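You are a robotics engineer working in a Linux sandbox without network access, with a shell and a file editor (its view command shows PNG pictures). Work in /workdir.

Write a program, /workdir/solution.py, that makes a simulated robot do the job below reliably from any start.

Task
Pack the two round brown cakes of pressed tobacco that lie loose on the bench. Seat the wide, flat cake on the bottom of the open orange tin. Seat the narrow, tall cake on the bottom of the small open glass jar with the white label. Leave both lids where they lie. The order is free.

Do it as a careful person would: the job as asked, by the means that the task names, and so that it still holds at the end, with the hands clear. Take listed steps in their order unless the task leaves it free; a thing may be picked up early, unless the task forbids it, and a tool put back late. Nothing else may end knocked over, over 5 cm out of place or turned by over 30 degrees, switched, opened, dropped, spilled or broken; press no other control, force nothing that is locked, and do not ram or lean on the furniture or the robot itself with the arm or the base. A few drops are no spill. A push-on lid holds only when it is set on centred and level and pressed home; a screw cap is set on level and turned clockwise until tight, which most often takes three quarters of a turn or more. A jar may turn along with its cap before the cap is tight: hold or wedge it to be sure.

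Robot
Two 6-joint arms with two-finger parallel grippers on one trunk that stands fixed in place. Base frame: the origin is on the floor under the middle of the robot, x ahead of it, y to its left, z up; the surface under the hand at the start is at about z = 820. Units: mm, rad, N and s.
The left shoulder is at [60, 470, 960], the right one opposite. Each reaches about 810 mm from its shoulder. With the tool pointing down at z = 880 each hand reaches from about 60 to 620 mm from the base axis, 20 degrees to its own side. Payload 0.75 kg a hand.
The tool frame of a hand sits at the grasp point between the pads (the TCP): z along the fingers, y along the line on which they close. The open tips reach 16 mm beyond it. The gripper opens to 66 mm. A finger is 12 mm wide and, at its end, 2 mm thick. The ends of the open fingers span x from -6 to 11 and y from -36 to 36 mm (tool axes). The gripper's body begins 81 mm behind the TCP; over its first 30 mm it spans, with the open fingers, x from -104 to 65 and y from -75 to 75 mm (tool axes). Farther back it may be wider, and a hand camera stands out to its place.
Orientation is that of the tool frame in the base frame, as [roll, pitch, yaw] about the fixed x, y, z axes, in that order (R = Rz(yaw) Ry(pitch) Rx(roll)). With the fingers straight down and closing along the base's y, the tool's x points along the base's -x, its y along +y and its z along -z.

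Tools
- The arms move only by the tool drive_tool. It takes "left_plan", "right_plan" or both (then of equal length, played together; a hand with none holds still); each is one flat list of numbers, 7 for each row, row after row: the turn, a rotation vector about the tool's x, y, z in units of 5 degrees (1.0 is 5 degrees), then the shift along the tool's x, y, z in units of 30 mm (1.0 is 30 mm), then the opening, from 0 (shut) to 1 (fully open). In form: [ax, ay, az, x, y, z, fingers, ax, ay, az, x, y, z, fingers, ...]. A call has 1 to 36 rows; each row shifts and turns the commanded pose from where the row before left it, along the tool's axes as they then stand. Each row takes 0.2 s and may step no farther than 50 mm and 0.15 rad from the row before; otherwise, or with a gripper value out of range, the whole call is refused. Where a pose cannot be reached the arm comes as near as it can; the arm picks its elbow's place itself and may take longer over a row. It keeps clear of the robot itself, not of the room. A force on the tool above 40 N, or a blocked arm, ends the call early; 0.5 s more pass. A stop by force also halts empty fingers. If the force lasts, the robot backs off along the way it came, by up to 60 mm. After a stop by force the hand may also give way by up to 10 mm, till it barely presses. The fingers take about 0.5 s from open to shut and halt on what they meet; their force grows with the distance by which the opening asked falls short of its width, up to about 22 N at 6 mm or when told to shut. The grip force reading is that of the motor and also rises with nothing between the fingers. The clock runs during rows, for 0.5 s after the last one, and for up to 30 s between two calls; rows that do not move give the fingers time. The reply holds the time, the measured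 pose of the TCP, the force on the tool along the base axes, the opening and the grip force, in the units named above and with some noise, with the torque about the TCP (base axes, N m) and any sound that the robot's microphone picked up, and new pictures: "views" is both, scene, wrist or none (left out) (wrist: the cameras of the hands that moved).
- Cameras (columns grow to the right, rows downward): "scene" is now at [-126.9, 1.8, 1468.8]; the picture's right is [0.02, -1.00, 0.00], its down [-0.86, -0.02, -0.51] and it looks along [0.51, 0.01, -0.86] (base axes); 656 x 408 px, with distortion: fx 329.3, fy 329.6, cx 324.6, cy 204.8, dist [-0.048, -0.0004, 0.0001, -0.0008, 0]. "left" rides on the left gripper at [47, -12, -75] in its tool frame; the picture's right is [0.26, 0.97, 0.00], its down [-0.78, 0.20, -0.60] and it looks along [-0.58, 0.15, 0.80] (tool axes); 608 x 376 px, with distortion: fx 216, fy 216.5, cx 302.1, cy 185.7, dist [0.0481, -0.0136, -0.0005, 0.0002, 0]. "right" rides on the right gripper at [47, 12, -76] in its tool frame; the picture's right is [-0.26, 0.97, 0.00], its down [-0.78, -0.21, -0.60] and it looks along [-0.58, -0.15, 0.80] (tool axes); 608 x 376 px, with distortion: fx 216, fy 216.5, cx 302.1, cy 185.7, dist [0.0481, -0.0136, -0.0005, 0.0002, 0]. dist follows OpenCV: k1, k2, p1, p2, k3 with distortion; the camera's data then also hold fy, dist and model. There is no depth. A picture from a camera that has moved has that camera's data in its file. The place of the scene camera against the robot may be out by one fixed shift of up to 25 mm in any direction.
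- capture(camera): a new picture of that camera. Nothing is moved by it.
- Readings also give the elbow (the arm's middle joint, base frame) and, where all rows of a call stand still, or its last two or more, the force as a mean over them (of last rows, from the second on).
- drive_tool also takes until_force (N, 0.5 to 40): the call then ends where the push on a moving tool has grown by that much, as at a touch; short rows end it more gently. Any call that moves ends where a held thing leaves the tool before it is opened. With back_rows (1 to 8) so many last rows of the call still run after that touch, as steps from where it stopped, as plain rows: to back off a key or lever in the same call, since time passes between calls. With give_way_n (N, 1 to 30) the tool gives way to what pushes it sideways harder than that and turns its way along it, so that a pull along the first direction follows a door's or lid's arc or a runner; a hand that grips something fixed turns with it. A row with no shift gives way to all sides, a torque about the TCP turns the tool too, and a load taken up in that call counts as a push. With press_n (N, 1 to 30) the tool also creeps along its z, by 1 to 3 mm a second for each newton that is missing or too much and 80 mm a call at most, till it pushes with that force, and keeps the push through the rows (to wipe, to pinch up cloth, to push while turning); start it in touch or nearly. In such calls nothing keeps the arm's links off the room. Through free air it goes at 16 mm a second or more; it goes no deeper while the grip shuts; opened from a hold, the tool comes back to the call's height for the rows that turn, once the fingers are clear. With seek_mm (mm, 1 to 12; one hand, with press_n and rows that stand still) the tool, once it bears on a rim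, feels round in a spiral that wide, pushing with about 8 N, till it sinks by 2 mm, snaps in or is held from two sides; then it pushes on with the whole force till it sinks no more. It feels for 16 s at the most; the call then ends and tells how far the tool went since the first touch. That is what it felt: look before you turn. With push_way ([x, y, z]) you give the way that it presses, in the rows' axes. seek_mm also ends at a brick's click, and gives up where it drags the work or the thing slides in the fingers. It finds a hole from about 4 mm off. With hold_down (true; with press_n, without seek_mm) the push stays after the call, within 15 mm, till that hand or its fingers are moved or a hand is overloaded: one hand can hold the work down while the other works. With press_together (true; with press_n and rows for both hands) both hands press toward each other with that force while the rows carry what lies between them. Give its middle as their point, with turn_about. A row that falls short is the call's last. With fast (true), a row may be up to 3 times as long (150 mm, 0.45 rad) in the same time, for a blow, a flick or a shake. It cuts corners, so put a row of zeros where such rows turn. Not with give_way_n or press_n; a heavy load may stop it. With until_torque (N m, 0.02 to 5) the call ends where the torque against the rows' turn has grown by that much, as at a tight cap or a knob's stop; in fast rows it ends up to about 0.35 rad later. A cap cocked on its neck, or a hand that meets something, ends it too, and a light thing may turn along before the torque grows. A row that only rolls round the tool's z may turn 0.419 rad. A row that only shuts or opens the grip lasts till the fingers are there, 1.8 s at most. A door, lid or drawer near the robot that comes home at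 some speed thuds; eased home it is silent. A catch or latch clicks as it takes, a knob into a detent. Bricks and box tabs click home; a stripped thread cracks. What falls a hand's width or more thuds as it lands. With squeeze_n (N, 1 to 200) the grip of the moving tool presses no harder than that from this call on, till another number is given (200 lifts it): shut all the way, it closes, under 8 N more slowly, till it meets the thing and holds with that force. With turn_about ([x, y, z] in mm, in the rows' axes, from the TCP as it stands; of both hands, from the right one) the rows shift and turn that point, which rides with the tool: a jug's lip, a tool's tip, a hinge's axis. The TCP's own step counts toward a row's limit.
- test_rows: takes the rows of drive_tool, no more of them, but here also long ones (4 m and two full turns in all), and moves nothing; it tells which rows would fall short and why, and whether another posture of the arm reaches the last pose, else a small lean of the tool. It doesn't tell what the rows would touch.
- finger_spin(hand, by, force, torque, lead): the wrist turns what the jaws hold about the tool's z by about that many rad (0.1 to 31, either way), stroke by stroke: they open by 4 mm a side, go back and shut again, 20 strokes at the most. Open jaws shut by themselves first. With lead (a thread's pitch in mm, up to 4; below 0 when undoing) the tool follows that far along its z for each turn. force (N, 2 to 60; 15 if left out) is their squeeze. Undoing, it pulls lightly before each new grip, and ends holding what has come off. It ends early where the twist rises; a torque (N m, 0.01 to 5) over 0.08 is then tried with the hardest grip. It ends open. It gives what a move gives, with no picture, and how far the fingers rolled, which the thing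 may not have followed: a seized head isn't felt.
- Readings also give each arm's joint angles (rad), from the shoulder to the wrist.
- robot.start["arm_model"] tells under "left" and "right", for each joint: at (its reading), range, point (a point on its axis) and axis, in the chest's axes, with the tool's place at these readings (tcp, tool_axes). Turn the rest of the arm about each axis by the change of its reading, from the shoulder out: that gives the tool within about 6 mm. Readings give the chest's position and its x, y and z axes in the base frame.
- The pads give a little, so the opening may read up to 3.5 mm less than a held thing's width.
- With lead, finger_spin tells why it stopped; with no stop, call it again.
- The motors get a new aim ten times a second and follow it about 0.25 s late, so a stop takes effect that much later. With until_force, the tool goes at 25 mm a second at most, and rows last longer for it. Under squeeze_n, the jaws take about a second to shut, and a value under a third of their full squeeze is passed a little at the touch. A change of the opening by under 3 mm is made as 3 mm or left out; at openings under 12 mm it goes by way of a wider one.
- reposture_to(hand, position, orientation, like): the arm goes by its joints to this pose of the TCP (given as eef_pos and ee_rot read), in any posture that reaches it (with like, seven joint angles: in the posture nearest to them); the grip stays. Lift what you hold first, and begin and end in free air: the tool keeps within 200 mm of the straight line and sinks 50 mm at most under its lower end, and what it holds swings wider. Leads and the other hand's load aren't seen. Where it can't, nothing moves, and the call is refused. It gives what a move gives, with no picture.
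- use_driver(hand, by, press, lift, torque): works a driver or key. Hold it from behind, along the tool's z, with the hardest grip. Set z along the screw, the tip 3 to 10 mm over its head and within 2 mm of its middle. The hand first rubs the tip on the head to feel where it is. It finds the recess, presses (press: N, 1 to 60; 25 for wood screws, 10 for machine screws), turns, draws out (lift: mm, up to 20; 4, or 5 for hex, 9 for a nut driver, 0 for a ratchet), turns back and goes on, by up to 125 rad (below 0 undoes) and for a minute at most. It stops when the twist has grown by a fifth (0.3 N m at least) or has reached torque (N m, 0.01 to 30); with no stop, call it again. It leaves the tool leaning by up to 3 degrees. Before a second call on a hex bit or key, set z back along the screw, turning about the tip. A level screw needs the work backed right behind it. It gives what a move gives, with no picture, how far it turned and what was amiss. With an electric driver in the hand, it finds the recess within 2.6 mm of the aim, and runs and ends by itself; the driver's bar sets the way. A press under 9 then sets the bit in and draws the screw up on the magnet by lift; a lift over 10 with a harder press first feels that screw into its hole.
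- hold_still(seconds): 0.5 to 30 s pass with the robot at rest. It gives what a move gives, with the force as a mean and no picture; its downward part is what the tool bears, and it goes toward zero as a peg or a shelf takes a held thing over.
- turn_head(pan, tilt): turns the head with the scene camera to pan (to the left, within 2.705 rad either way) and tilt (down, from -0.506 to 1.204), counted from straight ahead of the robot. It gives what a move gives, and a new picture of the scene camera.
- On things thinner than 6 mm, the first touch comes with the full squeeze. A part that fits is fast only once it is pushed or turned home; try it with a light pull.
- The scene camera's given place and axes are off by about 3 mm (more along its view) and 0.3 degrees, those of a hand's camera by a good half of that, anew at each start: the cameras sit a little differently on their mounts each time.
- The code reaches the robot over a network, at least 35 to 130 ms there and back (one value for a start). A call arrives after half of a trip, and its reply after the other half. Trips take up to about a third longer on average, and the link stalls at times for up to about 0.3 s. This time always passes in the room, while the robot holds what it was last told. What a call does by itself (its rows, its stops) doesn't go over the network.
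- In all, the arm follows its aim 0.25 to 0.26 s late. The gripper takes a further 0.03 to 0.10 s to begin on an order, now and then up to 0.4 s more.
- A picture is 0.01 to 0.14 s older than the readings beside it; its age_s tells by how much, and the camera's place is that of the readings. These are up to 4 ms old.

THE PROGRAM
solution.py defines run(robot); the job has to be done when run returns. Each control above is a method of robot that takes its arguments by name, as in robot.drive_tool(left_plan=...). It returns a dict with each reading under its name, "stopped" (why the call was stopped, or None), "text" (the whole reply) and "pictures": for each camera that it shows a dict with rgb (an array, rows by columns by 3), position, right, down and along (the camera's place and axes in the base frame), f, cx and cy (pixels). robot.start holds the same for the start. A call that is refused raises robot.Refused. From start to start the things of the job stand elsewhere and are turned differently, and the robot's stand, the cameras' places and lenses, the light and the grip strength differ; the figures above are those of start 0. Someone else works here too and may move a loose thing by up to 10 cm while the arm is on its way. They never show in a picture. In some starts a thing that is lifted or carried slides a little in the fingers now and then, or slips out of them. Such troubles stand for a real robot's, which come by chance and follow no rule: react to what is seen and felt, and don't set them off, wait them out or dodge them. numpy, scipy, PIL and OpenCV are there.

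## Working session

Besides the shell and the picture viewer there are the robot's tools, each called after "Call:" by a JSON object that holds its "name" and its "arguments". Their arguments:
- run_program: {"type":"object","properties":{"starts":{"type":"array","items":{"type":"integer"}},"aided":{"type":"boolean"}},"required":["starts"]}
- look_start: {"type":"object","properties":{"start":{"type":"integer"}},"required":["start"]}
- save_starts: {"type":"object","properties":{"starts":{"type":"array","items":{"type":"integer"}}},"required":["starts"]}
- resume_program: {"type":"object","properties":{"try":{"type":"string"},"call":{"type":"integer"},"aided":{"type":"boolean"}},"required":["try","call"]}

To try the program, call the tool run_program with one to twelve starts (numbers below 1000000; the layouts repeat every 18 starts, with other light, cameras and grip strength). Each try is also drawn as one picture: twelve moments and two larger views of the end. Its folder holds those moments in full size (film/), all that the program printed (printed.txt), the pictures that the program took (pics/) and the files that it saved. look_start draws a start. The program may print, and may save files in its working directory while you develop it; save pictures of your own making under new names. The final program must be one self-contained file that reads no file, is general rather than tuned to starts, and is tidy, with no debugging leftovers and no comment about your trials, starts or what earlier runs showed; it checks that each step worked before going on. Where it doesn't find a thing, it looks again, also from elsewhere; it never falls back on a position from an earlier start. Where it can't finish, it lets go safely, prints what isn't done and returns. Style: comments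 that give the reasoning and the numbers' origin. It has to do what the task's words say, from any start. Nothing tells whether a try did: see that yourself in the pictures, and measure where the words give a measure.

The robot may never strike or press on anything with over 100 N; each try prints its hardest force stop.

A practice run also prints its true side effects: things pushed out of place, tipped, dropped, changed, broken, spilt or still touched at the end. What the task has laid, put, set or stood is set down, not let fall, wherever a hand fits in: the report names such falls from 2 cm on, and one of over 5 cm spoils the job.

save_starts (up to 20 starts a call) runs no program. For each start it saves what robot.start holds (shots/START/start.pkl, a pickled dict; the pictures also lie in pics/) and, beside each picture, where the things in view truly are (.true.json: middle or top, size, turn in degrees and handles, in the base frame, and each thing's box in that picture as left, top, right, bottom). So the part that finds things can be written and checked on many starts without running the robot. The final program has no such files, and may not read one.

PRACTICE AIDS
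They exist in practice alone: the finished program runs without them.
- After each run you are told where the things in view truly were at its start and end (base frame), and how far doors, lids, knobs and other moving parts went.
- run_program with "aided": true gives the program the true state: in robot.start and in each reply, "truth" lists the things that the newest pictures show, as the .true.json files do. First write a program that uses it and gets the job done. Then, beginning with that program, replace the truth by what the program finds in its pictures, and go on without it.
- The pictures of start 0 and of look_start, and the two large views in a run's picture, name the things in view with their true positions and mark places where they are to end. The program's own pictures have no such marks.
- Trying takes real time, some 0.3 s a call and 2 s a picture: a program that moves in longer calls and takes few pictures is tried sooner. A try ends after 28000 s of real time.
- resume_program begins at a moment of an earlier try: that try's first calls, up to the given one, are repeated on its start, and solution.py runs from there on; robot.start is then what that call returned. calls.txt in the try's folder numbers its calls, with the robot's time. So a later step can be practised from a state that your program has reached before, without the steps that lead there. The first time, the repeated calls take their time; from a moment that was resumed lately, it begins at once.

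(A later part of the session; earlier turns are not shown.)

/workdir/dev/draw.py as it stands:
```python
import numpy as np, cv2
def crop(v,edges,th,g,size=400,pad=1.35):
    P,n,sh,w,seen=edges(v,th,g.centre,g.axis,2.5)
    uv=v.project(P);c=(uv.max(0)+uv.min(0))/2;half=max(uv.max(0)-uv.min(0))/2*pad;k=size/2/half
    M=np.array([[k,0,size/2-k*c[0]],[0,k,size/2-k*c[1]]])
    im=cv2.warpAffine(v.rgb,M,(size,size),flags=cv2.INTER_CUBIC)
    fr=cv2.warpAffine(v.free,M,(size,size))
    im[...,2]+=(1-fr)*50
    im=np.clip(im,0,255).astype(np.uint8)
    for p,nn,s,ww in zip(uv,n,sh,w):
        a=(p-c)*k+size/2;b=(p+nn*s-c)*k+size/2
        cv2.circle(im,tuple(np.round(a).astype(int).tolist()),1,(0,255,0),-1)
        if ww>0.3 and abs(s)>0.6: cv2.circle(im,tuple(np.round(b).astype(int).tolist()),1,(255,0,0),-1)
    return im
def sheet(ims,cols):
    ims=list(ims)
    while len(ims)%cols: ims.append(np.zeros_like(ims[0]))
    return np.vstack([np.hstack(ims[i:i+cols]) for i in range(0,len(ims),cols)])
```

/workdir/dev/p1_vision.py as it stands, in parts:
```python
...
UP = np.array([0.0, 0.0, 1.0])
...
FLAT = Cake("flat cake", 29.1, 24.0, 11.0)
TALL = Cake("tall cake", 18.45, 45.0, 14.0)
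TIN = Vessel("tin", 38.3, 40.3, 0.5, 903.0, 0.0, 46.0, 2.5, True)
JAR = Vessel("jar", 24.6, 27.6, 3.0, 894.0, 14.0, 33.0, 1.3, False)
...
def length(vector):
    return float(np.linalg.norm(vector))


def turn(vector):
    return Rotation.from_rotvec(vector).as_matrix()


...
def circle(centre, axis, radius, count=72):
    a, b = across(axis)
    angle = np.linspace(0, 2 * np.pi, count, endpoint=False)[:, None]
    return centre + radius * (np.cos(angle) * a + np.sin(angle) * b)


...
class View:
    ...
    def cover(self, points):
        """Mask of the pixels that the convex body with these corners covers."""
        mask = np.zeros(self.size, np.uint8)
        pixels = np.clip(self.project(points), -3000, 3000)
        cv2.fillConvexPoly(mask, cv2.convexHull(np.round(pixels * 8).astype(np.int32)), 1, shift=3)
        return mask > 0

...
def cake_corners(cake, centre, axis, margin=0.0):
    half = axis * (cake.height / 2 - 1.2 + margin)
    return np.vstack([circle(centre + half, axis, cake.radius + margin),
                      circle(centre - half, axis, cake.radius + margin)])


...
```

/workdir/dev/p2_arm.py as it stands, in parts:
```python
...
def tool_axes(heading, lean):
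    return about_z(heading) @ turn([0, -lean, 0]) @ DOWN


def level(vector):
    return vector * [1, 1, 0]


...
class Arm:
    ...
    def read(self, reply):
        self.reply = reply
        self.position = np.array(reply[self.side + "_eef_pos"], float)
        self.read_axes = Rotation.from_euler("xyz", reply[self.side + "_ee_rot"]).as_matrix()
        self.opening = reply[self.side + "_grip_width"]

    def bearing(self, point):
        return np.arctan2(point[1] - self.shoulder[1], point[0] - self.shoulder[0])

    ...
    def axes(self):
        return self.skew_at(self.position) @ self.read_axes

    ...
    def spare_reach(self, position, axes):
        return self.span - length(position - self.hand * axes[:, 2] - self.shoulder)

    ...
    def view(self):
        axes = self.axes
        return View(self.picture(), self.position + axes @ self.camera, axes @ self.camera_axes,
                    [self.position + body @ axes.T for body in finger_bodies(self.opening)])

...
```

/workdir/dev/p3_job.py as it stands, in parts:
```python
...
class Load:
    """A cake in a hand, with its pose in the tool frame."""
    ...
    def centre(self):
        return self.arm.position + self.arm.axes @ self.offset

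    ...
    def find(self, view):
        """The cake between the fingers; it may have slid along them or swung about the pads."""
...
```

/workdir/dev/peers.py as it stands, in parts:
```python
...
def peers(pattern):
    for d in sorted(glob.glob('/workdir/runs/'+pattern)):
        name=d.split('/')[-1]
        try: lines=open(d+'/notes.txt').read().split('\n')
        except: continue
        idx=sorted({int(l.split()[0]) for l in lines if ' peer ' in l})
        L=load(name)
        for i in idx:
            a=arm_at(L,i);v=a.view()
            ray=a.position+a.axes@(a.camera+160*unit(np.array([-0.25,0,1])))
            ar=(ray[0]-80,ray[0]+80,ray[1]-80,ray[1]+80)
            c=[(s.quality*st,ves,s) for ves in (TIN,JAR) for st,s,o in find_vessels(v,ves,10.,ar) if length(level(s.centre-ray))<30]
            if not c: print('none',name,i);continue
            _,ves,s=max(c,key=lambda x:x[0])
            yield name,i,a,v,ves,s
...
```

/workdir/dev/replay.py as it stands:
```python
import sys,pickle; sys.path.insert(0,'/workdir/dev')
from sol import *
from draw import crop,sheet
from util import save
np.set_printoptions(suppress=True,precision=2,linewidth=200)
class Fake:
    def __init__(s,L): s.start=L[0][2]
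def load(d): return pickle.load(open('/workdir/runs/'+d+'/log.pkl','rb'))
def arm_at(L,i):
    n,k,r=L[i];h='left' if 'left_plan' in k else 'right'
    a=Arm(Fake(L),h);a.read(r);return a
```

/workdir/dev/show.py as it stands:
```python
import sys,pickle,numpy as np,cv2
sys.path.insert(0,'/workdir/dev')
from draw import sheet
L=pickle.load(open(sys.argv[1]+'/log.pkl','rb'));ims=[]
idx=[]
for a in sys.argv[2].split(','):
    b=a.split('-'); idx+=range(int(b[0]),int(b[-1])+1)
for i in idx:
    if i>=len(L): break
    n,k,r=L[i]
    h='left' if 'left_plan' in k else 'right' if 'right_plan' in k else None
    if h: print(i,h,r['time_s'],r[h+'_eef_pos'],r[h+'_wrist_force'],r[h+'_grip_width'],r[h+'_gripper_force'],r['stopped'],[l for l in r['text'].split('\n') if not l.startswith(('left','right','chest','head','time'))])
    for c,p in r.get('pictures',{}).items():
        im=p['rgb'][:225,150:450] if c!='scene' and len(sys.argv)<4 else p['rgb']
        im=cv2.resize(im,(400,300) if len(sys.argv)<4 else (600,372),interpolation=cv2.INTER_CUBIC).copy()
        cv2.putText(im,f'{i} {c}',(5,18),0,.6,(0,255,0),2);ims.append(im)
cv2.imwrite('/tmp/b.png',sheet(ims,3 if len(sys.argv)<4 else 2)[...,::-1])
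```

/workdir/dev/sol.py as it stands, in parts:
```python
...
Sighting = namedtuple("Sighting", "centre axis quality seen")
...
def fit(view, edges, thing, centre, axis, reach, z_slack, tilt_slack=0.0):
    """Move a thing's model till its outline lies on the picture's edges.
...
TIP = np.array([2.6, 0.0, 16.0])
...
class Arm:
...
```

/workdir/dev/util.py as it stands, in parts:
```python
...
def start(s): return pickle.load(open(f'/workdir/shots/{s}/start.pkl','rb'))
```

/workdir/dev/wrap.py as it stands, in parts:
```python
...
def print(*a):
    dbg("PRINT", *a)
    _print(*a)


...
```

View /tmp/b.png

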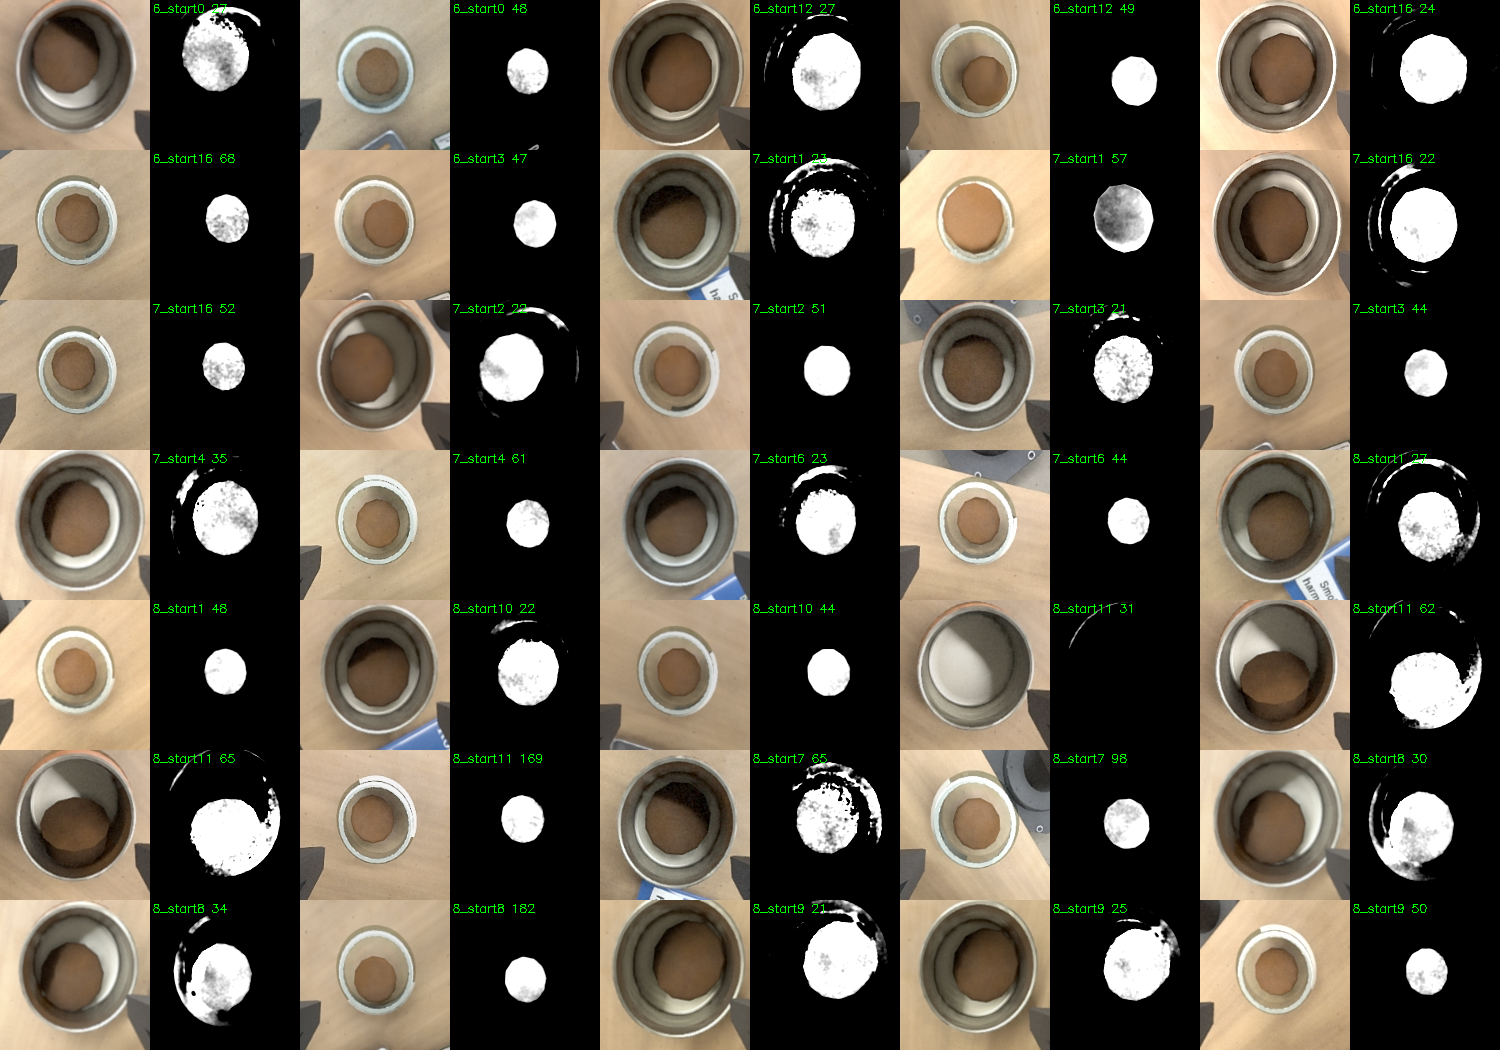

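```bash
cd /workdir/dev; cat > t10.py <<'E'
from peers import *
for name,i,a,v,ves,s in peers(sys.argv[1]):
    cake=FLAT if ves is TIN else TALL
    mouth=s.centre
    seat=mouth-UP*(ves.rim-BENCH-4-cake.height/2)
    res=[]
    for g in np.vstack([seat,circle(seat,UP,9.,6)]):
        f=fit(v,cake_edges,cake,g,UP,5.,20.)
        res.append(f)
    f=max(res,key=lambda f:f.quality)
    inside=v.cover(cake_corners(cake,f.centre,UP,-2))
    print(name,i,ves.name,round(s.quality,2),'q',round(f.quality,2),f.centre-seat,'brown',round(float(v.brown[inside].mean()),2), 'zs',np.array([r.centre[2]-seat[2] for r in res]).round())
E
python3 t10.py '00[678]_*'
```

```text
006_start0 27 tin 0.98 q 0.76 [-2.47 -7.86 -0.65] brown 0.82 zs [-1. -1. -1.  8. -1. -1. -1.]
006_start0 48 jar 0.97 q 0.94 [ 0.11 -0.58 -2.6 ] brown 0.94 zs [-3. -3. -3. -3. -3. -3. -3.]
006_start12 27 jar 0.54 q 1.0 [ 0.45  0.64 62.33] brown 0.97 zs [ 0. 62. 62. 62. 62. 62. 62.]
006_start12 49 jar 1.0 q 0.89 [-4.22  9.63 -3.32] brown 1.0 zs [-3. -3. -3. -3. -3. -3. -3.]
006_start16 24 tin 0.81 q 0.88 [ 9.01 -3.87  1.95] brown 1.0 zs [2. 2. 2. 2. 2. 2. 2.]
006_start16 68 jar 0.98 q 0.99 [-3.1   1.34 -0.57] brown 0.89 zs [-1. -1. -1. -1. -1. -1. -1.]
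006_start3 47 jar 0.98 q 0.83 [ 5.2   6.73 -0.8 ] brown 0.97 zs [-1. -1. -1. -1. -1. -1. -1.]
007_start1 23 jar 0.57 q 0.89 [-2.63 -0.49 50.96] brown 0.95 zs [51. 51. 51. 51. 51. 51. 51.]
007_start1 57 jar 0.93 q 0.89 [-7.19  2.1  55.95] brown 0.66 zs [56. 56. 56. 56. 56. 56. 56.]
007_start16 22 jar 0.65 q 1.0 [-2.55  2.3  54.02] brown 1.0 zs [54. 54. 54. 54. 54. 54. 54.]
007_start16 52 jar 0.99 q 0.97 [-5.8  -0.83 -0.27] brown 0.91 zs [-0. -0. -0. -0. -0. -0. -0.]
007_start2 22 tin 0.93 q 0.92 [10.51 -2.46 -3.87] brown 0.97 zs [-4. -4. -4.  7. -4. -4. -4.]
007_start2 51 jar 0.9 q 0.91 [-0.64 -0.33 -2.26] brown 1.0 zs [-2. -2. -2. -2. -2. -2. -2.]
007_start3 21 tin 0.99 q 1.0 [ 4.67 -3.58  0.24] brown 0.91 zs [ 0.  0.  9. 19.  0.  0.  0.]
007_start3 44 jar 0.95 q 1.0 [ 1.28  0.35 -1.33] brown 0.96 zs [-1. -1. -1. -1. -1. -1. -1.]
007_start4 35 jar 0.55 q 0.99 [-1.9   3.62 51.48] brown 0.94 zs [51. 51. 51. 51. 51. 51. 51.]
007_start4 61 jar 0.86 q 0.91 [ 0.32 -0.31  0.14] brown 0.97 zs [0. 0. 0. 0. 0. 0. 0.]
007_start6 23 jar 0.49 q 0.95 [-1.92  1.89 48.72] brown 0.97 zs [49. 49. 49. 49. 49. 49. 49.]
007_start6 44 jar 0.94 q 0.95 [-0.86 -0.49 -1.22] brown 0.99 zs [-1. -1. -1. -1. -1. -1. -1.]
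008_start1 27 tin 0.91 q 0.92 [ 9.98  1.73 -1.35] brown 0.95 zs [-1. -1. -1. -1. -1. -1. -1.]
008_start1 48 jar 1.0 q 0.91 [ 2.37  0.2  -3.23] brown 0.99 zs [-3. -3. -3. -3. -3. -3. -3.]
008_start10 22 jar 0.55 q 0.95 [-0.74  2.28 52.63] brown 0.98 zs [53. 53. 53. 53. 53. 53. 53.]
008_start10 44 jar 0.8 q 0.93 [-2.01 -0.62 -0.94] brown 0.99 zs [-1. -1. -1. -1. -1. -1. -1.]
008_start11 31 tin 0.93 q 0.0 [0. 0. 0.] brown 0.0 zs [0. 0. 0. 0. 0. 0. 0.]
008_start11 62 tin 0.94 q 0.4 [10.88 11.46 24.58] brown 0.99 zs [25. 17. 25.  9. 18.  6. 19.]
008_start11 65 tin 0.95 q 0.46 [10.62 11.64 25.25] brown 0.99 zs [ 2. 25. 25.  2. 25.  2. 25.]
008_start11 169 jar 0.97 q 0.86 [ 1.64 -4.36 -6.06] brown 0.99 zs [-6. -6. -6. -6. -6. -6. -6.]
008_start7 65 jar 0.53 q 0.86 [-3.14 -2.22 51.74] brown 0.88 zs [52. 52. 52. 52. 52. 52. 52.]
008_start7 98 jar 1.0 q 1.0 [-0.48  1.78 -1.97] brown 0.94 zs [-2. -2. -2. -2. -2. -2. -2.]
008_start8 30 tin 0.67 q 0.76 [-2.13 -7.66  0.84] brown 0.94 zs [1. 1. 1. 1. 1. 1. 1.]
008_start8 34 tin 0.73 q 0.81 [-1.99 -7.64  0.29] brown 0.93 zs [0. 0. 0. 0. 0. 0. 0.]
008_start8 182 jar 1.0 q 0.83 [ 4.28 -5.6  -3.17] brown 0.97 zs [-3. -3. -3. -3. -3. -3. -3.]
008_start9 21 tin 0.75 q 0.81 [6.93 4.58 0.47] brown 0.99 zs [ 0. 11.  0.  0.  0.  0.  0.]
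008_start9 25 tin 0.82 q 0.84 [7.22 4.41 0.37] brown 0.98 zs [ 0. 19.  0.  0.  0.  0.  0.]
008_start9 50 jar 1.0 q 0.96 [ 0.74  0.47 -0.85] brown 0.96 zs [-1. -1. -1. -1. -1. -1. -1.]
```

```bash
cd /workdir/dev; cat > t11.py <<'E'
from replay import *
L=load(sys.argv[1]);a,b=map(int,sys.argv[2].split('-'))
from scipy.spatial.transform import Rotation
cmd={}
for h in('left','right'):
    r=L[0][2];cmd[h]=[np.array(r[h+'_eef_pos'],float),Rotation.from_euler('xyz',r[h+'_ee_rot']).as_matrix()]
for i,(n,k,r) in enumerate(L):
    if n!='drive_tool': continue
    h='left' if 'left_plan' in k else 'right'
    rows=np.array(k[h+'_plan']).reshape(-1,7)
    for w in rows:
        cmd[h][0]=cmd[h][0]+cmd[h][1]@w[3:6]*30;cmd[h][1]=cmd[h][1]@turn(w[:3]*np.radians(5))
    p=np.array(r[h+'_eef_pos']);R=Rotation.from_euler('xyz',r[h+'_ee_rot']).as_matrix()
    if a<=i<=b: print(i,r['time_s'],len(rows),'aim',cmd[h][0],'pos',p,'lag',cmd[h][0]-p,'rot',np.degrees(Rotation.from_matrix(cmd[h][1]@R.T).as_rotvec()),r[h+'_wrist_force'],np.round(r[h+'_joint angles'],3).tolist())
    if r['stopped']: cmd[h]=[p,R]
E
python3 t11.py 008_start8 4-30; python3 -c "
from replay import *
L=load('008_start8')
for i in (21,22,23): print(L[i][2]['text'][-500:])"; cd ..; python3 dev/show.py runs/008_start8 19-27 >/dev/null
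```

```text
4 8.1 6 aim [ 289.8  -259.5   979.68] pos [ 291.5 -259.3  985.4] lag [-1.7  -0.2  -5.72] rot [-0.89  0.5   0.17] [2.6, 0.7, 7.3] [0.735, -0.129, 0.0, 1.969, 0.005, 1.285, -0.005]
5 9.8 3 aim [ 276.93 -266.5   928.43] pos [ 279.6 -265.5  934.2] lag [-2.67 -1.   -5.77] rot [-1.22  0.62  0.18] [2.4, 1.2, 7.0] [0.754, -0.084, 0.0, 2.103, -0.007, 1.145, 0.007]
6 11.3 4 aim [ 275.95 -275.96  903.45] pos [ 278.3 -273.   909.4] lag [-2.35 -2.96 -5.95] rot [-0.81  0.9  -0.26] [0.8, 2.4, 7.0] [0.724, -0.063, 0.0, 2.173, 0.017, 1.051, -0.045]
7 12.7 4 aim [ 273.74 -280.33  878.59] pos [ 275.5 -276.9  884. ] lag [-1.76 -3.43 -5.41] rot [-0.88  0.54 -0.05] [2.3, 2.8, 7.1] [0.693, -0.051, 0.0, 2.262, 0.07, 0.909, -0.099]
8 13.8 2 aim [ 273.96 -276.13  868.93] pos [ 272.3 -276.8  870.4] lag [ 1.66  0.67 -1.47] rot [-0.54 -0.2   0.21] [-8.6, -8.6, 0.2] [0.714, -0.002, 0.0, 2.258, 0.045, 0.906, -0.065]
9 15.0 2 aim [ 279.17 -273.57  865.97] pos [ 277.  -273.2  868.2] lag [ 2.17 -0.37 -2.23] rot [-0.7  -0.16  0.06] [-7.9, -5.6, 2.7] [0.714, 0.01, 0.0, 2.251, 0.042, 0.883, -0.07]
10 16.1 2 aim [ 279.66 -273.99  861.31] pos [ 278.9 -272.7  864. ] lag [ 0.76 -1.29 -2.69] rot [-0.58  0.09 -0.19] [-7.9, -6.6, 1.4] [0.714, 0.026, 0.0, 2.251, 0.037, 0.869, -0.07]
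11 17.3 3 aim [ 278.37 -275.31  845.78] pos [ 281.  -271.1  851.8] lag [-2.63 -4.21 -6.02] rot [-0.88  0.79 -0.33] [3.2, 2.4, 6.7] [0.714, 0.058, 0.0, 2.264, 0.038, 0.815, -0.068]
12 18.3 2 aim [ 274.71 -278.34  842.24] pos [ 277.1 -273.9  847.2] lag [-2.39 -4.44 -4.96] rot [-1.09  0.48 -0.  ] [1.7, 3.4, 6.8] [0.709, 0.065, 0.0, 2.276, 0.052, 0.812, -0.075]
13 20.3 4 aim [ 274.71 -278.34  842.24] pos [ 276.8 -274.3  846.8] lag [-2.09 -4.04 -4.56] rot [-1.09  0.48 -0.  ] [-0.7, -1.3, 6.9] [0.709, 0.065, 0.0, 2.278, 0.052, 0.81, -0.075]
14 22.5 8 aim [ 274.71 -278.34  970.44] pos [ 271.8 -279.1  963.9] lag [2.91 0.76 6.54] rot [ 0.26 -1.23 -0.04] [-0.6, 0.2, -11.1] [0.707, -0.154, 0.0, 2.073, 0.042, 1.271, -0.056]
15 26.1 15 aim [372.46 -26.   962.34] pos [373.1 -27.1 964.3] lag [-0.64  1.1  -1.96] rot [-0.25 -0.01  0.46] [-17.9, -24.6, -7.9] [0.942, 0.726, 0.0, 0.78, 0.035, 1.639, -0.005]
16 27.7 4 aim [375.89 -33.31 945.29] pos [374.8 -31.  943. ] lag [ 1.09 -2.31  2.29] rot [ 0.09 -0.49 -0.19] [9.8, 14.5, 4.9] [0.935, 0.728, 0.0, 0.85, 0.035, 1.585, -0.023]
17 28.8 2 aim [376.46 -34.09 939.87] pos [374.8 -32.9 942.2] lag [ 1.66 -1.19 -2.33] rot [-0.06 -0.22 -0.47] [-19.6, -26.0, -7.3] [0.935, 0.791, 0.0, 0.738, 0.028, 1.693, -0.016]
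18 29.8 2 aim [373.42 -30.74 935.3 ] pos [375.  -30.9 941.5] lag [-1.58  0.16 -6.2 ] rot [-0.59  0.19 -0.31] [4.5, 4.4, 7.0] [0.937, 0.792, 0.0, 0.738, 0.03, 1.686, -0.007]
19 31.2 3 aim [373.41 -31.2  922.96] pos [374.6 -30.7 928.8] lag [-1.19 -0.5  -5.84] rot [-0.56  0.21 -0.15] [-2.5, -3.8, 3.1] [0.939, 0.805, 0.0, 0.759, 0.03, 1.665, -0.007]
20 32.3 2 aim [373.68 -31.67 919.37] pos [374.  -30.9 922.9] lag [-0.32 -0.77 -3.53] rot [-0.34  0.09  0.02] [6.2, 7.8, 6.2] [0.939, 0.806, 0.0, 0.773, 0.03, 1.651, -0.007]
21 33.7 4 aim [373.68 -31.67 970.61] pos [373.6 -32.2 972.4] lag [ 0.08  0.53 -1.79] rot [-0.13  0.08 -0.16] [-20.4, -27.2, -9.9] [0.939, 0.833, 0.0, 0.56, 0.03, 1.843, -0.005]
22 35.4 5 aim [376.69 -32.39 945.64] pos [375.9 -30.8 939. ] lag [ 0.79 -1.59  6.64] rot [ 0.74 -0.51 -0.14] [14.7, 19.8, 5.1] [0.937, 0.834, 0.0, 0.67, 0.031, 1.742, -0.009]
23 36.6 3 aim [375.92 -33.28 935.27] pos [375.  -31.9 917.9] lag [ 0.92 -1.38 17.37] rot [ 1.54 -1.18 -0.01] [20.9, 29.5, 2.5] [0.935, 0.822, 0.0, 0.763, 0.031, 1.66, -0.01]
24 38.4 4 aim [375.92 -33.28 991.72] pos [375.1 -32.9 993.6] lag [ 0.82 -0.38 -1.88] rot [-0.08 -0.01 -0.3 ] [-19.3, -26.1, -11.5] [0.935, 0.833, 0.0, 0.485, 0.033, 1.892, -0.009]
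25 40.0 5 aim [376.95 -31.02 966.66] pos [376.9 -30.2 971.4] lag [ 0.05 -0.82 -4.74] rot [-0.39  0.31 -0.06] [-4.1, -6.6, 0.0] [0.935, 0.833, 0.0, 0.56, 0.033, 1.826, -0.003]
26 41.6 5 aim [373.26 -31.6  941.63] pos [374.7 -31.9 929.8] lag [-1.44  0.3  11.83] rot [ 0.8  -0.72  0.24] [18.7, 24.2, 4.8] [0.935, 0.834, 0.0, 0.702, 0.035, 1.719, -0.005]
27 42.7 2 aim [373.51 -31.28 939.72] pos [373.8 -31.5 922. ] lag [-0.29  0.22 17.72] rot [ 1.37 -1.23  0.52] [22.6, 29.3, 2.6] [0.937, 0.813, 0.0, 0.763, 0.031, 1.663, -0.007]
28 44.4 4 aim [373.51 -31.28 939.72] pos [373.9 -31.7 923.6] lag [-0.39  0.42 16.12] rot [ 1.25 -1.    0.28] [19.4, 26.8, 3.3] [0.937, 0.808, 0.0, 0.768, 0.031, 1.66, -0.01]
29 45.8 4 aim [373.51 -31.28 981.83] pos [374.1 -31.7 982.4] lag [-0.59  0.42 -0.57] rot [-0.01 -0.1  -0.01] [-17.9, -25.3, -10.7] [0.937, 0.808, 0.0, 0.571, 0.031, 1.831, -0.01]
30 50.0 18 aim [373.12 -59.71 987.08] pos [373.6 -57.2 973.9] lag [-0.48 -2.51 13.18] rot [ 1.08 -0.98 -0.4 ] [18.0, 19.4, 3.8] [0.843, 0.586, 0.0, 1.009, 0.202, 1.541, 1.806]
6.0]
right_eef_pos: [373.6, -32.2, 972.4]
right_ee_rot: [3.112, -0.092, -2.191]
right_wrist_force: [-20.4, -27.2, -9.9]
right_torque: [0.25, -0.24, 0.01]
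right_grip_width: 57.7
right_gripper_force: 6.1
right_joint angles: [0.939, 0.833, 0.0, 0.56, 0.03, 1.843, -0.005]
right_elbow: [215.0, -258.9, 1118.0]
right joints allow a turn about the tool's z of: [2.967, -2.967]
chest position: [0.0, -0.0, 959.9]
chest axes: [[1.0, 0.0, 0.0], [0.0, 1.0, 0.0], [0.0, 0.0, 1.0]]
head pan, tilt: [0.002, 0.901]
266.0]
right_eef_pos: [375.9, -30.8, 939.0]
right_ee_rot: [3.11, -0.103, -2.192]
right_wrist_force: [14.7, 19.8, 5.1]
right_torque: [-0.38, 0.13, -0.05]
right_grip_width: 57.7
right_gripper_force: 4.8
right_joint angles: [0.937, 0.834, 0.0, 0.67, 0.031, 1.742, -0.009]
right_elbow: [214.7, -258.9, 1117.1]
right joints allow a turn about the tool's z of: [2.967, -2.967]
chest position: [0.0, -0.0, 959.9]
chest axes: [[1.0, 0.0, 0.0], [0.0, 1.0, 0.0], [0.0, 0.0, 1.0]]
head pan, tilt: [0.002, 0.901]
1266.0]
right_eef_pos: [375.0, -31.9, 917.9]
right_ee_rot: [3.108, -0.103, -2.194]
right_wrist_force: [20.9, 29.5, 2.5]
right_torque: [-0.31, 0.15, 0.02]
right_grip_width: 57.7
right_gripper_force: 6.0
right_joint angles: [0.935, 0.822, 0.0, 0.763, 0.031, 1.66, -0.01]
right_elbow: [214.1, -259.9, 1121.0]
right joints allow a turn about the tool's z of: [2.967, -2.967]
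chest position: [0.0, -0.0, 959.9]
chest axes: [[1.0, 0.0, 0.0], [0.0, 1.0, 0.0], [0.0, 0.0, 1.0]]
head pan, tilt: [0.002, 0.901]
```

View /tmp/b.png

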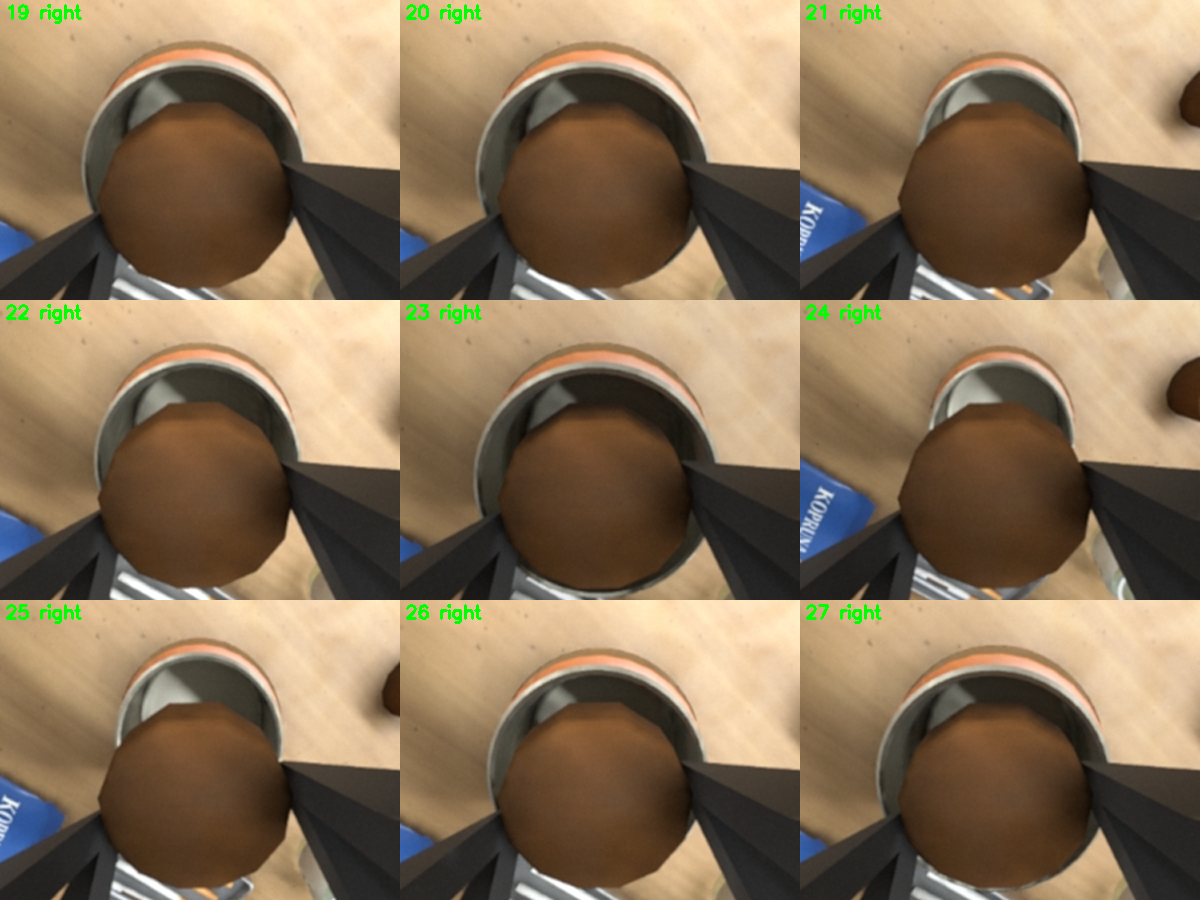

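```bash
cd /workdir/dev; cat t7.py | head -30; cat util.py; cat > t12.py <<'E'
from replay import *
import json,glob
for s in range(18):
    st=pickle.load(open(f'/workdir/shots/{s}/start.pkl','rb'))
    T={}
    for f in glob.glob(f'/workdir/shots/{s}/pics/*.true.json'):
        J=json.load(open(f))
        for t in (J if isinstance(J,list) else J.get('things',J)):
            if 'centre' in t and 'size' in t:
                k={(60,24):'flat',(38,45):'tall',(92,83):'tin',(66,88):'jar'}.get((round(t['size'][0]),round(t['size'][2])))
                if k: T[k]=np.array(t['centre'],float)
    class R: start=st
    arms=[Arm(R,h) for h in('left','right')]
    out=[]
    for c,v,cake,ves in(('flat','tin',FLAT,TIN),('tall','jar',TALL,JAR)):
        if v not in T or c not in T: out.append('?');continue
        m=T[v].copy();m[2]=ves.rim
        a=min(arms,key=lambda a:max(length(level(p-a.shoulder)) for p in (T[c],m)))
        tips=m+UP*(ves.neck+cake.height+5)
        ls=[]
        for sp in (20,40,60,80):
            ls.append(next((l for l in range(0,50,3) if a.spare_reach(tips-tool_axes(a.bearing(tips),np.radians(l))@TIP,tool_axes(a.bearing(tips),np.radians(l)))>sp),None))
        out.append(f'{a.side:5} {c} {length(level(T[c]-a.shoulder)):.0f} {v} {length(level(m-a.shoulder)):.0f} {ls}')
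    print(s,out)
print(a.span,a.hand)
E
python3 t12.py
```

```text
import sys,time; sys.path.insert(0,'/workdir/dev')
from util import start,truth,save
from p1_vision import *
np.set_printoptions(suppress=True,precision=1,linewidth=200)
for s in range(18):
    S=start(s);T=truth(s);t0=time.time()
    v=View(S['pictures']['scene'])
    out=f'{s:2d} '
    for o,c,g in find_cakes(v,3)[:4]:
        out+=f'{c.name[:4]} {o:.2f}/{g.quality:.2f} az{g.axis[2]:.1f} {(g.centre[:2]-T[c.name[:4]]).round()} | '
    print(out,round(time.time()-t0,1))
import numpy as np, cv2, json, pickle
from scipy.spatial.transform import Rotation as Rot
def K(c): return np.array([[c['f'],0,c['cx']],[0,c['fy'],c['cy']],[0,0,1.]])
def Rc(c):
    M=np.array([c['right'],c['down'],c['along']],float).T
    u,s,v=np.linalg.svd(M); return u@v
def proj(c,P):
    P=np.atleast_2d(np.asarray(P,float))
    X=(P-np.asarray(c['position']))@Rc(c)
    return cv2.projectPoints(X,np.zeros(3),np.zeros(3),K(c),np.asarray(c['dist'],float))[0].reshape(-1,2)
def rays(c,uv):
    n=cv2.undistortPointsIter(np.asarray(uv,float).reshape(-1,1,2),K(c),np.asarray(c['dist'],float),None,None,(3,50,1e-9)).reshape(-1,2)
    return np.c_[n,np.ones(len(n))]@Rc(c).T
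def onplane(c,uv,z):
    d=rays(c,uv); o=np.asarray(c['position'],float)
    return o+d*((z-o[2])/d[:,2])[:,None]
def ortho(c,cx,cy,z,half,res):
    g=np.arange(-half,half,res)+res/2
    X,Y=np.meshgrid(cx-g,cy-g,indexing='ij')
    uv=proj(c,np.c_[X.ravel(),Y.ravel(),np.full(X.size,z)]).astype(np.float32).reshape(len(g),len(g),2)
    return cv2.remap(c['rgb'],uv[...,0],uv[...,1],cv2.INTER_CUBIC)
def save(n,rgb): cv2.imwrite(n,np.ascontiguousarray(rgb[...,::-1]))
def fk(m,q):
    R=np.eye(3);t=np.zeros(3);pts=[];axs=[]
    for j in range(7):
        a=R@np.array(m['axis'][j]);p=R@np.array(m['point'][j])+t
        pts.append(p);axs.append(a)
        if np.linalg.norm(a)<.5: continue
        Q=Rot.from_rotvec(a/np.linalg.norm(a)*(q[j]-m['at'][j])).as_matrix()
        R=Q@R;t=Q@(t-p)+p
    P=R@np.array(m['tcp'])+t
    J=np.array([np.r_[np.cross(a,P-p),a] for a,p in zip(axs,pts)]).T
    return P+[0,0,960],R@np.array(m['tool_axes']).T,J
def truth(s):
    T={}
    for c in ['scene','left','right']:
        for t in json.load(open(f'/workdir/shots/{s}/pics/000_{c}.true.json'))['things']:
            if 'centre' not in t or 'size' not in t: continue
            k={(60,24):'flat',(38,45):'tall',(92,83):'tin',(66,88):'jar',(56,15):'wlid',(87,15):'olid',(86,15):'olid'}.get((round(t['size'][0]),round(t['size'][2])))
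            if k: T[k]=np.array(t['centre'][:2])
    return T
def start(s): return pickle.load(open(f'/workdir/shots/{s}/start.pkl','rb'))
0 ['right flat 340 tin 452 [0, 0, 0, 0]', 'left  tall 329 jar 432 [0, 0, 0, 0]']
1 ['right flat 362 tin 496 [0, 0, 0, 3]', 'left  tall 427 jar 382 [0, 0, 0, 0]']
2 ['right flat 316 tin 427 [0, 0, 0, 0]', 'left  tall 359 jar 540 [0, 6, 12, 18]']
3 ['right flat 351 tin 495 [0, 0, 0, 3]', 'left  tall 374 jar 409 [0, 0, 0, 0]']
4 ['right flat 408 tin 553 [3, 6, 12, 18]', 'left  tall 427 jar 473 [0, 0, 0, 0]']
5 ['right flat 357 tin 474 [0, 0, 0, 0]', 'left  tall 384 jar 386 [0, 0, 0, 0]']
6 ['right flat 453 tin 512 [0, 0, 3, 9]', 'left  tall 290 jar 503 [0, 0, 3, 9]']
7 ['right flat 267 tin 462 [0, 0, 0, 0]', 'left  tall 469 jar 538 [0, 6, 12, 18]']
8 ['right flat 292 tin 538 [0, 3, 9, 15]', 'left  tall 457 jar 470 [0, 0, 0, 0]']
9 ['right flat 335 tin 531 [0, 0, 6, 12]', 'left  tall 260 jar 433 [0, 0, 0, 0]']
10 ['right flat 327 tin 522 [0, 0, 6, 9]', 'left  tall 357 jar 493 [0, 0, 0, 6]']
11 ['right flat 265 tin 434 [0, 0, 0, 0]', 'left  tall 452 jar 499 [0, 0, 0, 6]']
12 ['right flat 448 tin 528 [0, 0, 6, 12]', 'left  tall 412 jar 523 [0, 3, 9, 12]']
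13 ['right flat 405 tin 542 [0, 3, 9, 15]', 'left  tall 336 jar 488 [0, 0, 0, 3]']
14 ['right flat 420 tin 531 [0, 0, 6, 12]', 'left  tall 362 jar 453 [0, 0, 0, 0]']
15 ['right flat 418 tin 531 [0, 0, 6, 12]', 'left  tall 483 jar 553 [3, 9, 15, 21]']
16 ['right flat 501 tin 608 [15, 21, 27, 33]', 'left  tall 238 jar 337 [0, 0, 0, 0]']
17 ['right flat 372 tin 529 [0, 0, 6, 12]', 'left  tall 386 jar 346 [0, 0, 0, 0]']
605.8968839483209 199.71714998967917
```

```bash
cd /workdir/dev; cat > t13.py <<'E'
from replay import *
import glob,re
for d in sorted(glob.glob('/workdir/runs/00[78]_*')):
    name=d.split('/')[-1]
    lines=open(d+'/notes.txt').read().split('\n')
    L=load(name)
    over=[(int(l.split()[0]),l.split()[2]=='in' or 'True' in l.split()[2]) for l in lines if ' over ' in l]
    ld=None
    for i,inside in over:
        a=arm_at(L,i);v=a.view()
        cake=FLAT if a.opening>48 else TALL
        if not inside:
            ld=Load(a,cake,Sighting(a.position+a.axes@[2.5,0,16-cake.depth+cake.height/2],a.axes[:,2]*-1,0,0))
            s=ld.find(v);s=fit(v,cake_edges,cake,s.centre,s.axis,3.,20.,.15)
            ld=Load(a,cake,s);q0=s.quality
        else:
            ld.arm=a
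            still=fit(v,cake_edges,cake,ld.centre,ld.axis,2.,.3)
            m=ld.find(v)
            print(name,i,cake.name[:4],'q0',round(q0,2),'still',round(still.quality,2),still.centre-ld.centre,'free',round(m.quality,2),m.centre-ld.centre,round(np.degrees(length(m.axis-ld.axis)),1))
E
python3 t13.py; grep -n "over" ../runs/007_start1/notes.txt | tail -12
```

```text
008_start1 23 flat q0 0.89 still 0.91 [ 0.01 -0.04 -0.01] free 0.84 [0.2  0.16 0.2 ] 2.0
008_start1 24 flat q0 0.89 still 0.81 [-0.01 -0.01 -0.05] free 0.81 [ 0.    0.   -0.15] 0.2
008_start1 42 tall q0 1.0 still 1.0 [ 0.02 -0.02 -0.02] free 1.0 [ 0.07 -0.05 -0.09] 0.1
008_start1 43 tall q0 1.0 still 0.98 [ 0.01  0.   -0.02] free 0.98 [ 0.05 -0.01 -0.07] 0.1
008_start1 44 tall q0 1.0 still 1.0 [ 0.03 -0.02 -0.02] free 1.0 [ 0.03 -0.02 -0.04] 0.0
008_start1 45 tall q0 1.0 still 1.0 [ 0.04 -0.01 -0.03] free 1.0 [ 0.06 -0.02 -0.07] 0.0
008_start10 16 flat q0 0.87 still 0.77 [ 0.04  0.09 -0.05] free 0.79 [ 0.05  0.1  -0.13] 0.2
008_start10 17 flat q0 0.87 still 0.86 [ 0.03  0.13 -0.05] free 0.87 [ 0.04  0.12 -0.08] 0.4
008_start10 18 flat q0 0.87 still 0.77 [ 0.01  0.19 -0.05] free 0.74 [ 0.01  0.15 -0.06] 0.6
008_start10 19 flat q0 0.87 still 0.73 [-0.01  0.15  0.01] free 0.74 [-0.03  0.09  0.07] 0.5
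008_start10 37 tall q0 0.99 still 1.0 [ 0.01 -0.01 -0.01] free 0.99 [ 0.01  0.01 -0.  ] 0.0
008_start10 38 tall q0 0.99 still 0.99 [-0.01 -0.04 -0.03] free 0.99 [ 0.01 -0.05 -0.06] 0.1
008_start10 39 tall q0 0.99 still 0.99 [ 0.   -0.03 -0.  ] free 0.99 [ 0.05 -0.05 -0.07] 0.3
008_start10 40 tall q0 0.99 still 0.94 [ 0.03 -0.05 -0.03] free 0.94 [ 0.04 -0.03 -0.04] 0.2
008_start10 41 tall q0 0.99 still 0.81 [ 0.01 -0.02 -0.01] free 0.85 [ 0.07 -0.09 -0.01] 0.6
008_start11 58 flat q0 0.8 still 0.82 [ 0.01 -0.04 -0.03] free 0.84 [-0.05 -0.03  0.26] 1.3
008_start11 59 flat q0 0.8 still 0.78 [ 0.02 -0.05 -0.02] free 0.77 [-0.07  0.03  0.21] 1.5
008_start11 163 tall q0 1.0 still 1.0 [ 0.   -0.01  0.02] free 1.0 [-0.01  0.01  0.06] 0.0
008_start11 164 tall q0 1.0 still 0.99 [ 0.02 -0.03 -0.  ] free 1.0 [ 0.01 -0.03  0.01] 0.1
008_start11 165 tall q0 1.0 still 0.97 [0.01 0.   0.02] free 0.99 [0.02 0.01 0.04] 0.1
008_start11 166 tall q0 1.0 still 0.96 [-0.03  0.03  0.03] free 0.97 [-0.1   0.09  0.16] 0.2
008_start7 30 flat q0 0.87 still 0.88 [ 0.11 -0.04 -0.06] free 0.88 [ 0.15 -0.04 -0.12] 0.2
008_start7 31 flat q0 0.87 still 0.68 [ 0.16  0.11 -0.04] free 0.71 [-0.05 -0.09  0.4 ] 1.6
008_start7 32 flat q0 0.87 still 0.36 [ 0.5  -0.07  0.03] free 0.64 [ 1.06 -0.64  0.52] 4.7
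008_start7 40 flat q0 0.88 still 0.87 [-0.03  0.09 -0.01] free 0.89 [ 0.    0.21 -0.3 ] 1.2
008_start7 41 flat q0 0.88 still 0.66 [0.08 0.15 0.05] free 0.71 [ 0.17 -0.03  0.67] 2.2
008_start7 42 flat q0 0.88 still 0.57 [ 1.28 -0.21  0.02] free 0.71 [ 0.56 -0.36  0.56] 5.8
008_start7 43 flat q0 0.88 still 0.64 [ 0.25  0.08 -0.04] free 0.53 [ 1.43 -0.5  -0.66] 3.4
008_start7 50 flat q0 0.84 still 0.88 [ 0.07 -0.    0.01] free 0.87 [-0.15  0.07 -0.07] 1.8
008_start7 51 flat q0 0.84 still 0.49 [0.31 0.22 0.14] free 0.64 [ 0.41 -0.19 -0.29] 5.3
008_start7 52 flat q0 0.84 still 0.55 [0.16 0.1  0.01] free 0.51 [ 1.1  -0.5   0.69] 5.2
008_start7 58 flat q0 0.86 still 0.92 [-0.04 -0.02  0.02] free 0.89 [-0.08 -0.02  0.14] 0.5
008_start7 59 flat q0 0.86 still 0.75 [ 0.    0.11 -0.04] free 0.79 [0.04 0.18 0.16] 2.3
008_start7 60 flat q0 0.86 still 0.67 [ 0.05  0.16 -0.  ] free 0.76 [-0.03 -0.04  0.51] 1.7
008_start7 61 flat q0 0.86 still 0.59 [ 0.94 -0.2   0.05] free 0.7 [ 0.68 -0.3   0.61] 5.0
008_start7 62 flat q0 0.86 still 0.58 [0.02 0.16 0.  ] free 0.57 [ 0.06 -0.03  1.1 ] 4.0
008_start7 93 tall q0 1.0 still 0.94 [-0.26  0.01 -0.19] free 0.97 [ 0.33 -0.36 -1.5 ] 1.1
008_start7 94 tall q0 1.0 still 0.94 [-0.23  0.01 -0.2 ] free 0.99 [ 0.39 -0.44 -1.65] 1.3
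008_start7 95 tall q0 1.0 still 0.9 [-0.23  0.05 -0.2 ] free 0.94 [ 0.32 -0.36 -1.51] 1.2
008_start8 19 flat q0 0.75 still 0.83 [-0.13  0.08 -0.01] free 0.84 [-0.19  0.12 -0.01] 0.6
008_start8 20 flat q0 0.75 still 0.67 [0.   0.12 0.06] free 0.74 [0.03 0.6  1.49] 5.6
008_start8 23 flat q0 0.8 still 0.48 [0.15 0.15 0.05] free 0.7 [0.53 0.18 0.68] 4.1
008_start8 27 flat q0 0.8 still 0.73 [ 0.14  0.08 -0.02] free 0.71 [ 0.13  0.06 -0.09] 0.2
008_start8 176 tall q0 0.99 still 0.94 [ 0.03 -0.01 -0.01] free 0.96 [ 0.06 -0.02 -0.06] 0.2
008_start8 177 tall q0 0.99 still 0.99 [ 0.01 -0.02 -0.02] free 0.99 [ 0.01 -0.02 -0.04] 0.1
008_start8 178 tall q0 0.99 still 0.97 [ 0.01 -0.03 -0.02] free 0.96 [ 0.03 -0.03 -0.06] 0.2
008_start8 179 tall q0 0.99 still 0.96 [ 0.04 -0.02  0.01] free 0.96 [ 0.05 -0.03  0.05] 0.1
008_start9 17 flat q0 0.76 still 0.77 [-0.03  0.07 -0.03] free 0.76 [-0.06  0.07 -0.04] 0.2
008_start9 18 flat q0 0.76 still 0.65 [ 0.14  0.23 -0.07] free 0.65 [-0.32 -0.2  -0.64] 4.6
008_start9 43 tall q0 1.0 still 0.99 [-0.01  0.01 -0.01] free 0.99 [ 0.    0.01 -0.03] 0.0
008_start9 44 tall q0 1.0 still 1.0 [ 0.02  0.02 -0.01] free 1.0 [-0.15  0.13  0.23] 0.5
008_start9 45 tall q0 1.0 still 1.0 [-0.    0.02 -0.01] free 1.0 [-0.23  0.14  0.31] 0.5
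008_start9 46 tall q0 1.0 still 0.97 [ 0.06  0.01 -0.04] free 0.99 [-0.12  0.08  0.16] 0.6
008_start9 47 tall q0 1.0 still 0.95 [ 0.13 -0.07 -0.06] free 0.95 [-0.11  0.05  0.22] 1.0
3:  4 hover [(0.92, 'flat cake', array([16.75,  6.2 ,  0.78]), array([-0.03, -0.02,  1.  ])), (0.14, 'tall cake', array([74.74, 90.7 , 31.96]), array([ 0.12, -0.13,  0.98]))]
35: 27 hover [(0.91, 'tall cake', array([29.94, 13.09,  1.42]), array([-0.07, -0.05,  1.  ]))]
40: 33 hover [(0.91, 'tall cake', array([19.37,  7.88,  2.79]), array([-0.02, -0.  ,  1.  ]))]
90: 62 hover [(0.64, 'flat cake', array([-29.23, -44.22,  -6.71]), array([0.08, 0.07, 0.99]))]
115: 89 hover [(0.65, 'flat cake', array([-29.16, -44.31,  -6.24]), array([0.08, 0.07, 0.99]))]
```

```bash
cd /workdir; ls runs/009_start11/pics runs/011_start11/pics; python3 - <<'E'
import cv2,glob,numpy as np
ims=[]
for d in ('009','011'):
    f=sorted(glob.glob(f'/workdir/runs/{d}_start11/pics/*right.png'))[-1]
    im=cv2.imread(f)[20:200,210:390]
    im=(255*(im/255.)**0.55).astype(np.uint8)
    ims.append(cv2.resize(im,None,fx=3.5,fy=3.5,interpolation=cv2.INTER_CUBIC))
cv2.imwrite('/tmp/b.png',np.hstack(ims))
E
grep -h grasp runs/00[78]*/notes.txt | awk '{print $3,$5,$7}' | tr '\n' ';'
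```

```text
runs/009_start11/pics:
076_right.json
076_right.png
077_right.json
077_right.png
078_right.json
078_right.png

runs/011_start11/pics:
077_right.json
077_right.png
078_right.json
078_right.png
079_right.json
079_right.png
25 0.00 -0.00;24 0.00 30.00;25 0.00 0.00;25 15.00 -15.00;25 0.00 0.00;25 0.00 15.00;25 0.00 0.00;25 0.00 0.00;25 0.00 0.00;25 0.00 45.00;25 0.00 0.00;25 0.00 -15.00;25 0.00 30.00;25 11.46 0.00;25 0.00 0.00;25 0.00 -0.00;25 0.00 -0.00;22 0.00 30.00;25 0.00 0.00;24 0.00 -15.00;25 0.00 0.00;24 0.00 -0.00;25 0.00 0.00;25 0.00 0.00;25 0.00 0.00;25 0.00 -0.00;25 0.00 0.00;25 0.00 0.00;25 0.00 0.00;25 0.00 -0.00;25 0.00 0.00;25 0.00 0.00;22 0.00 45.00;
```

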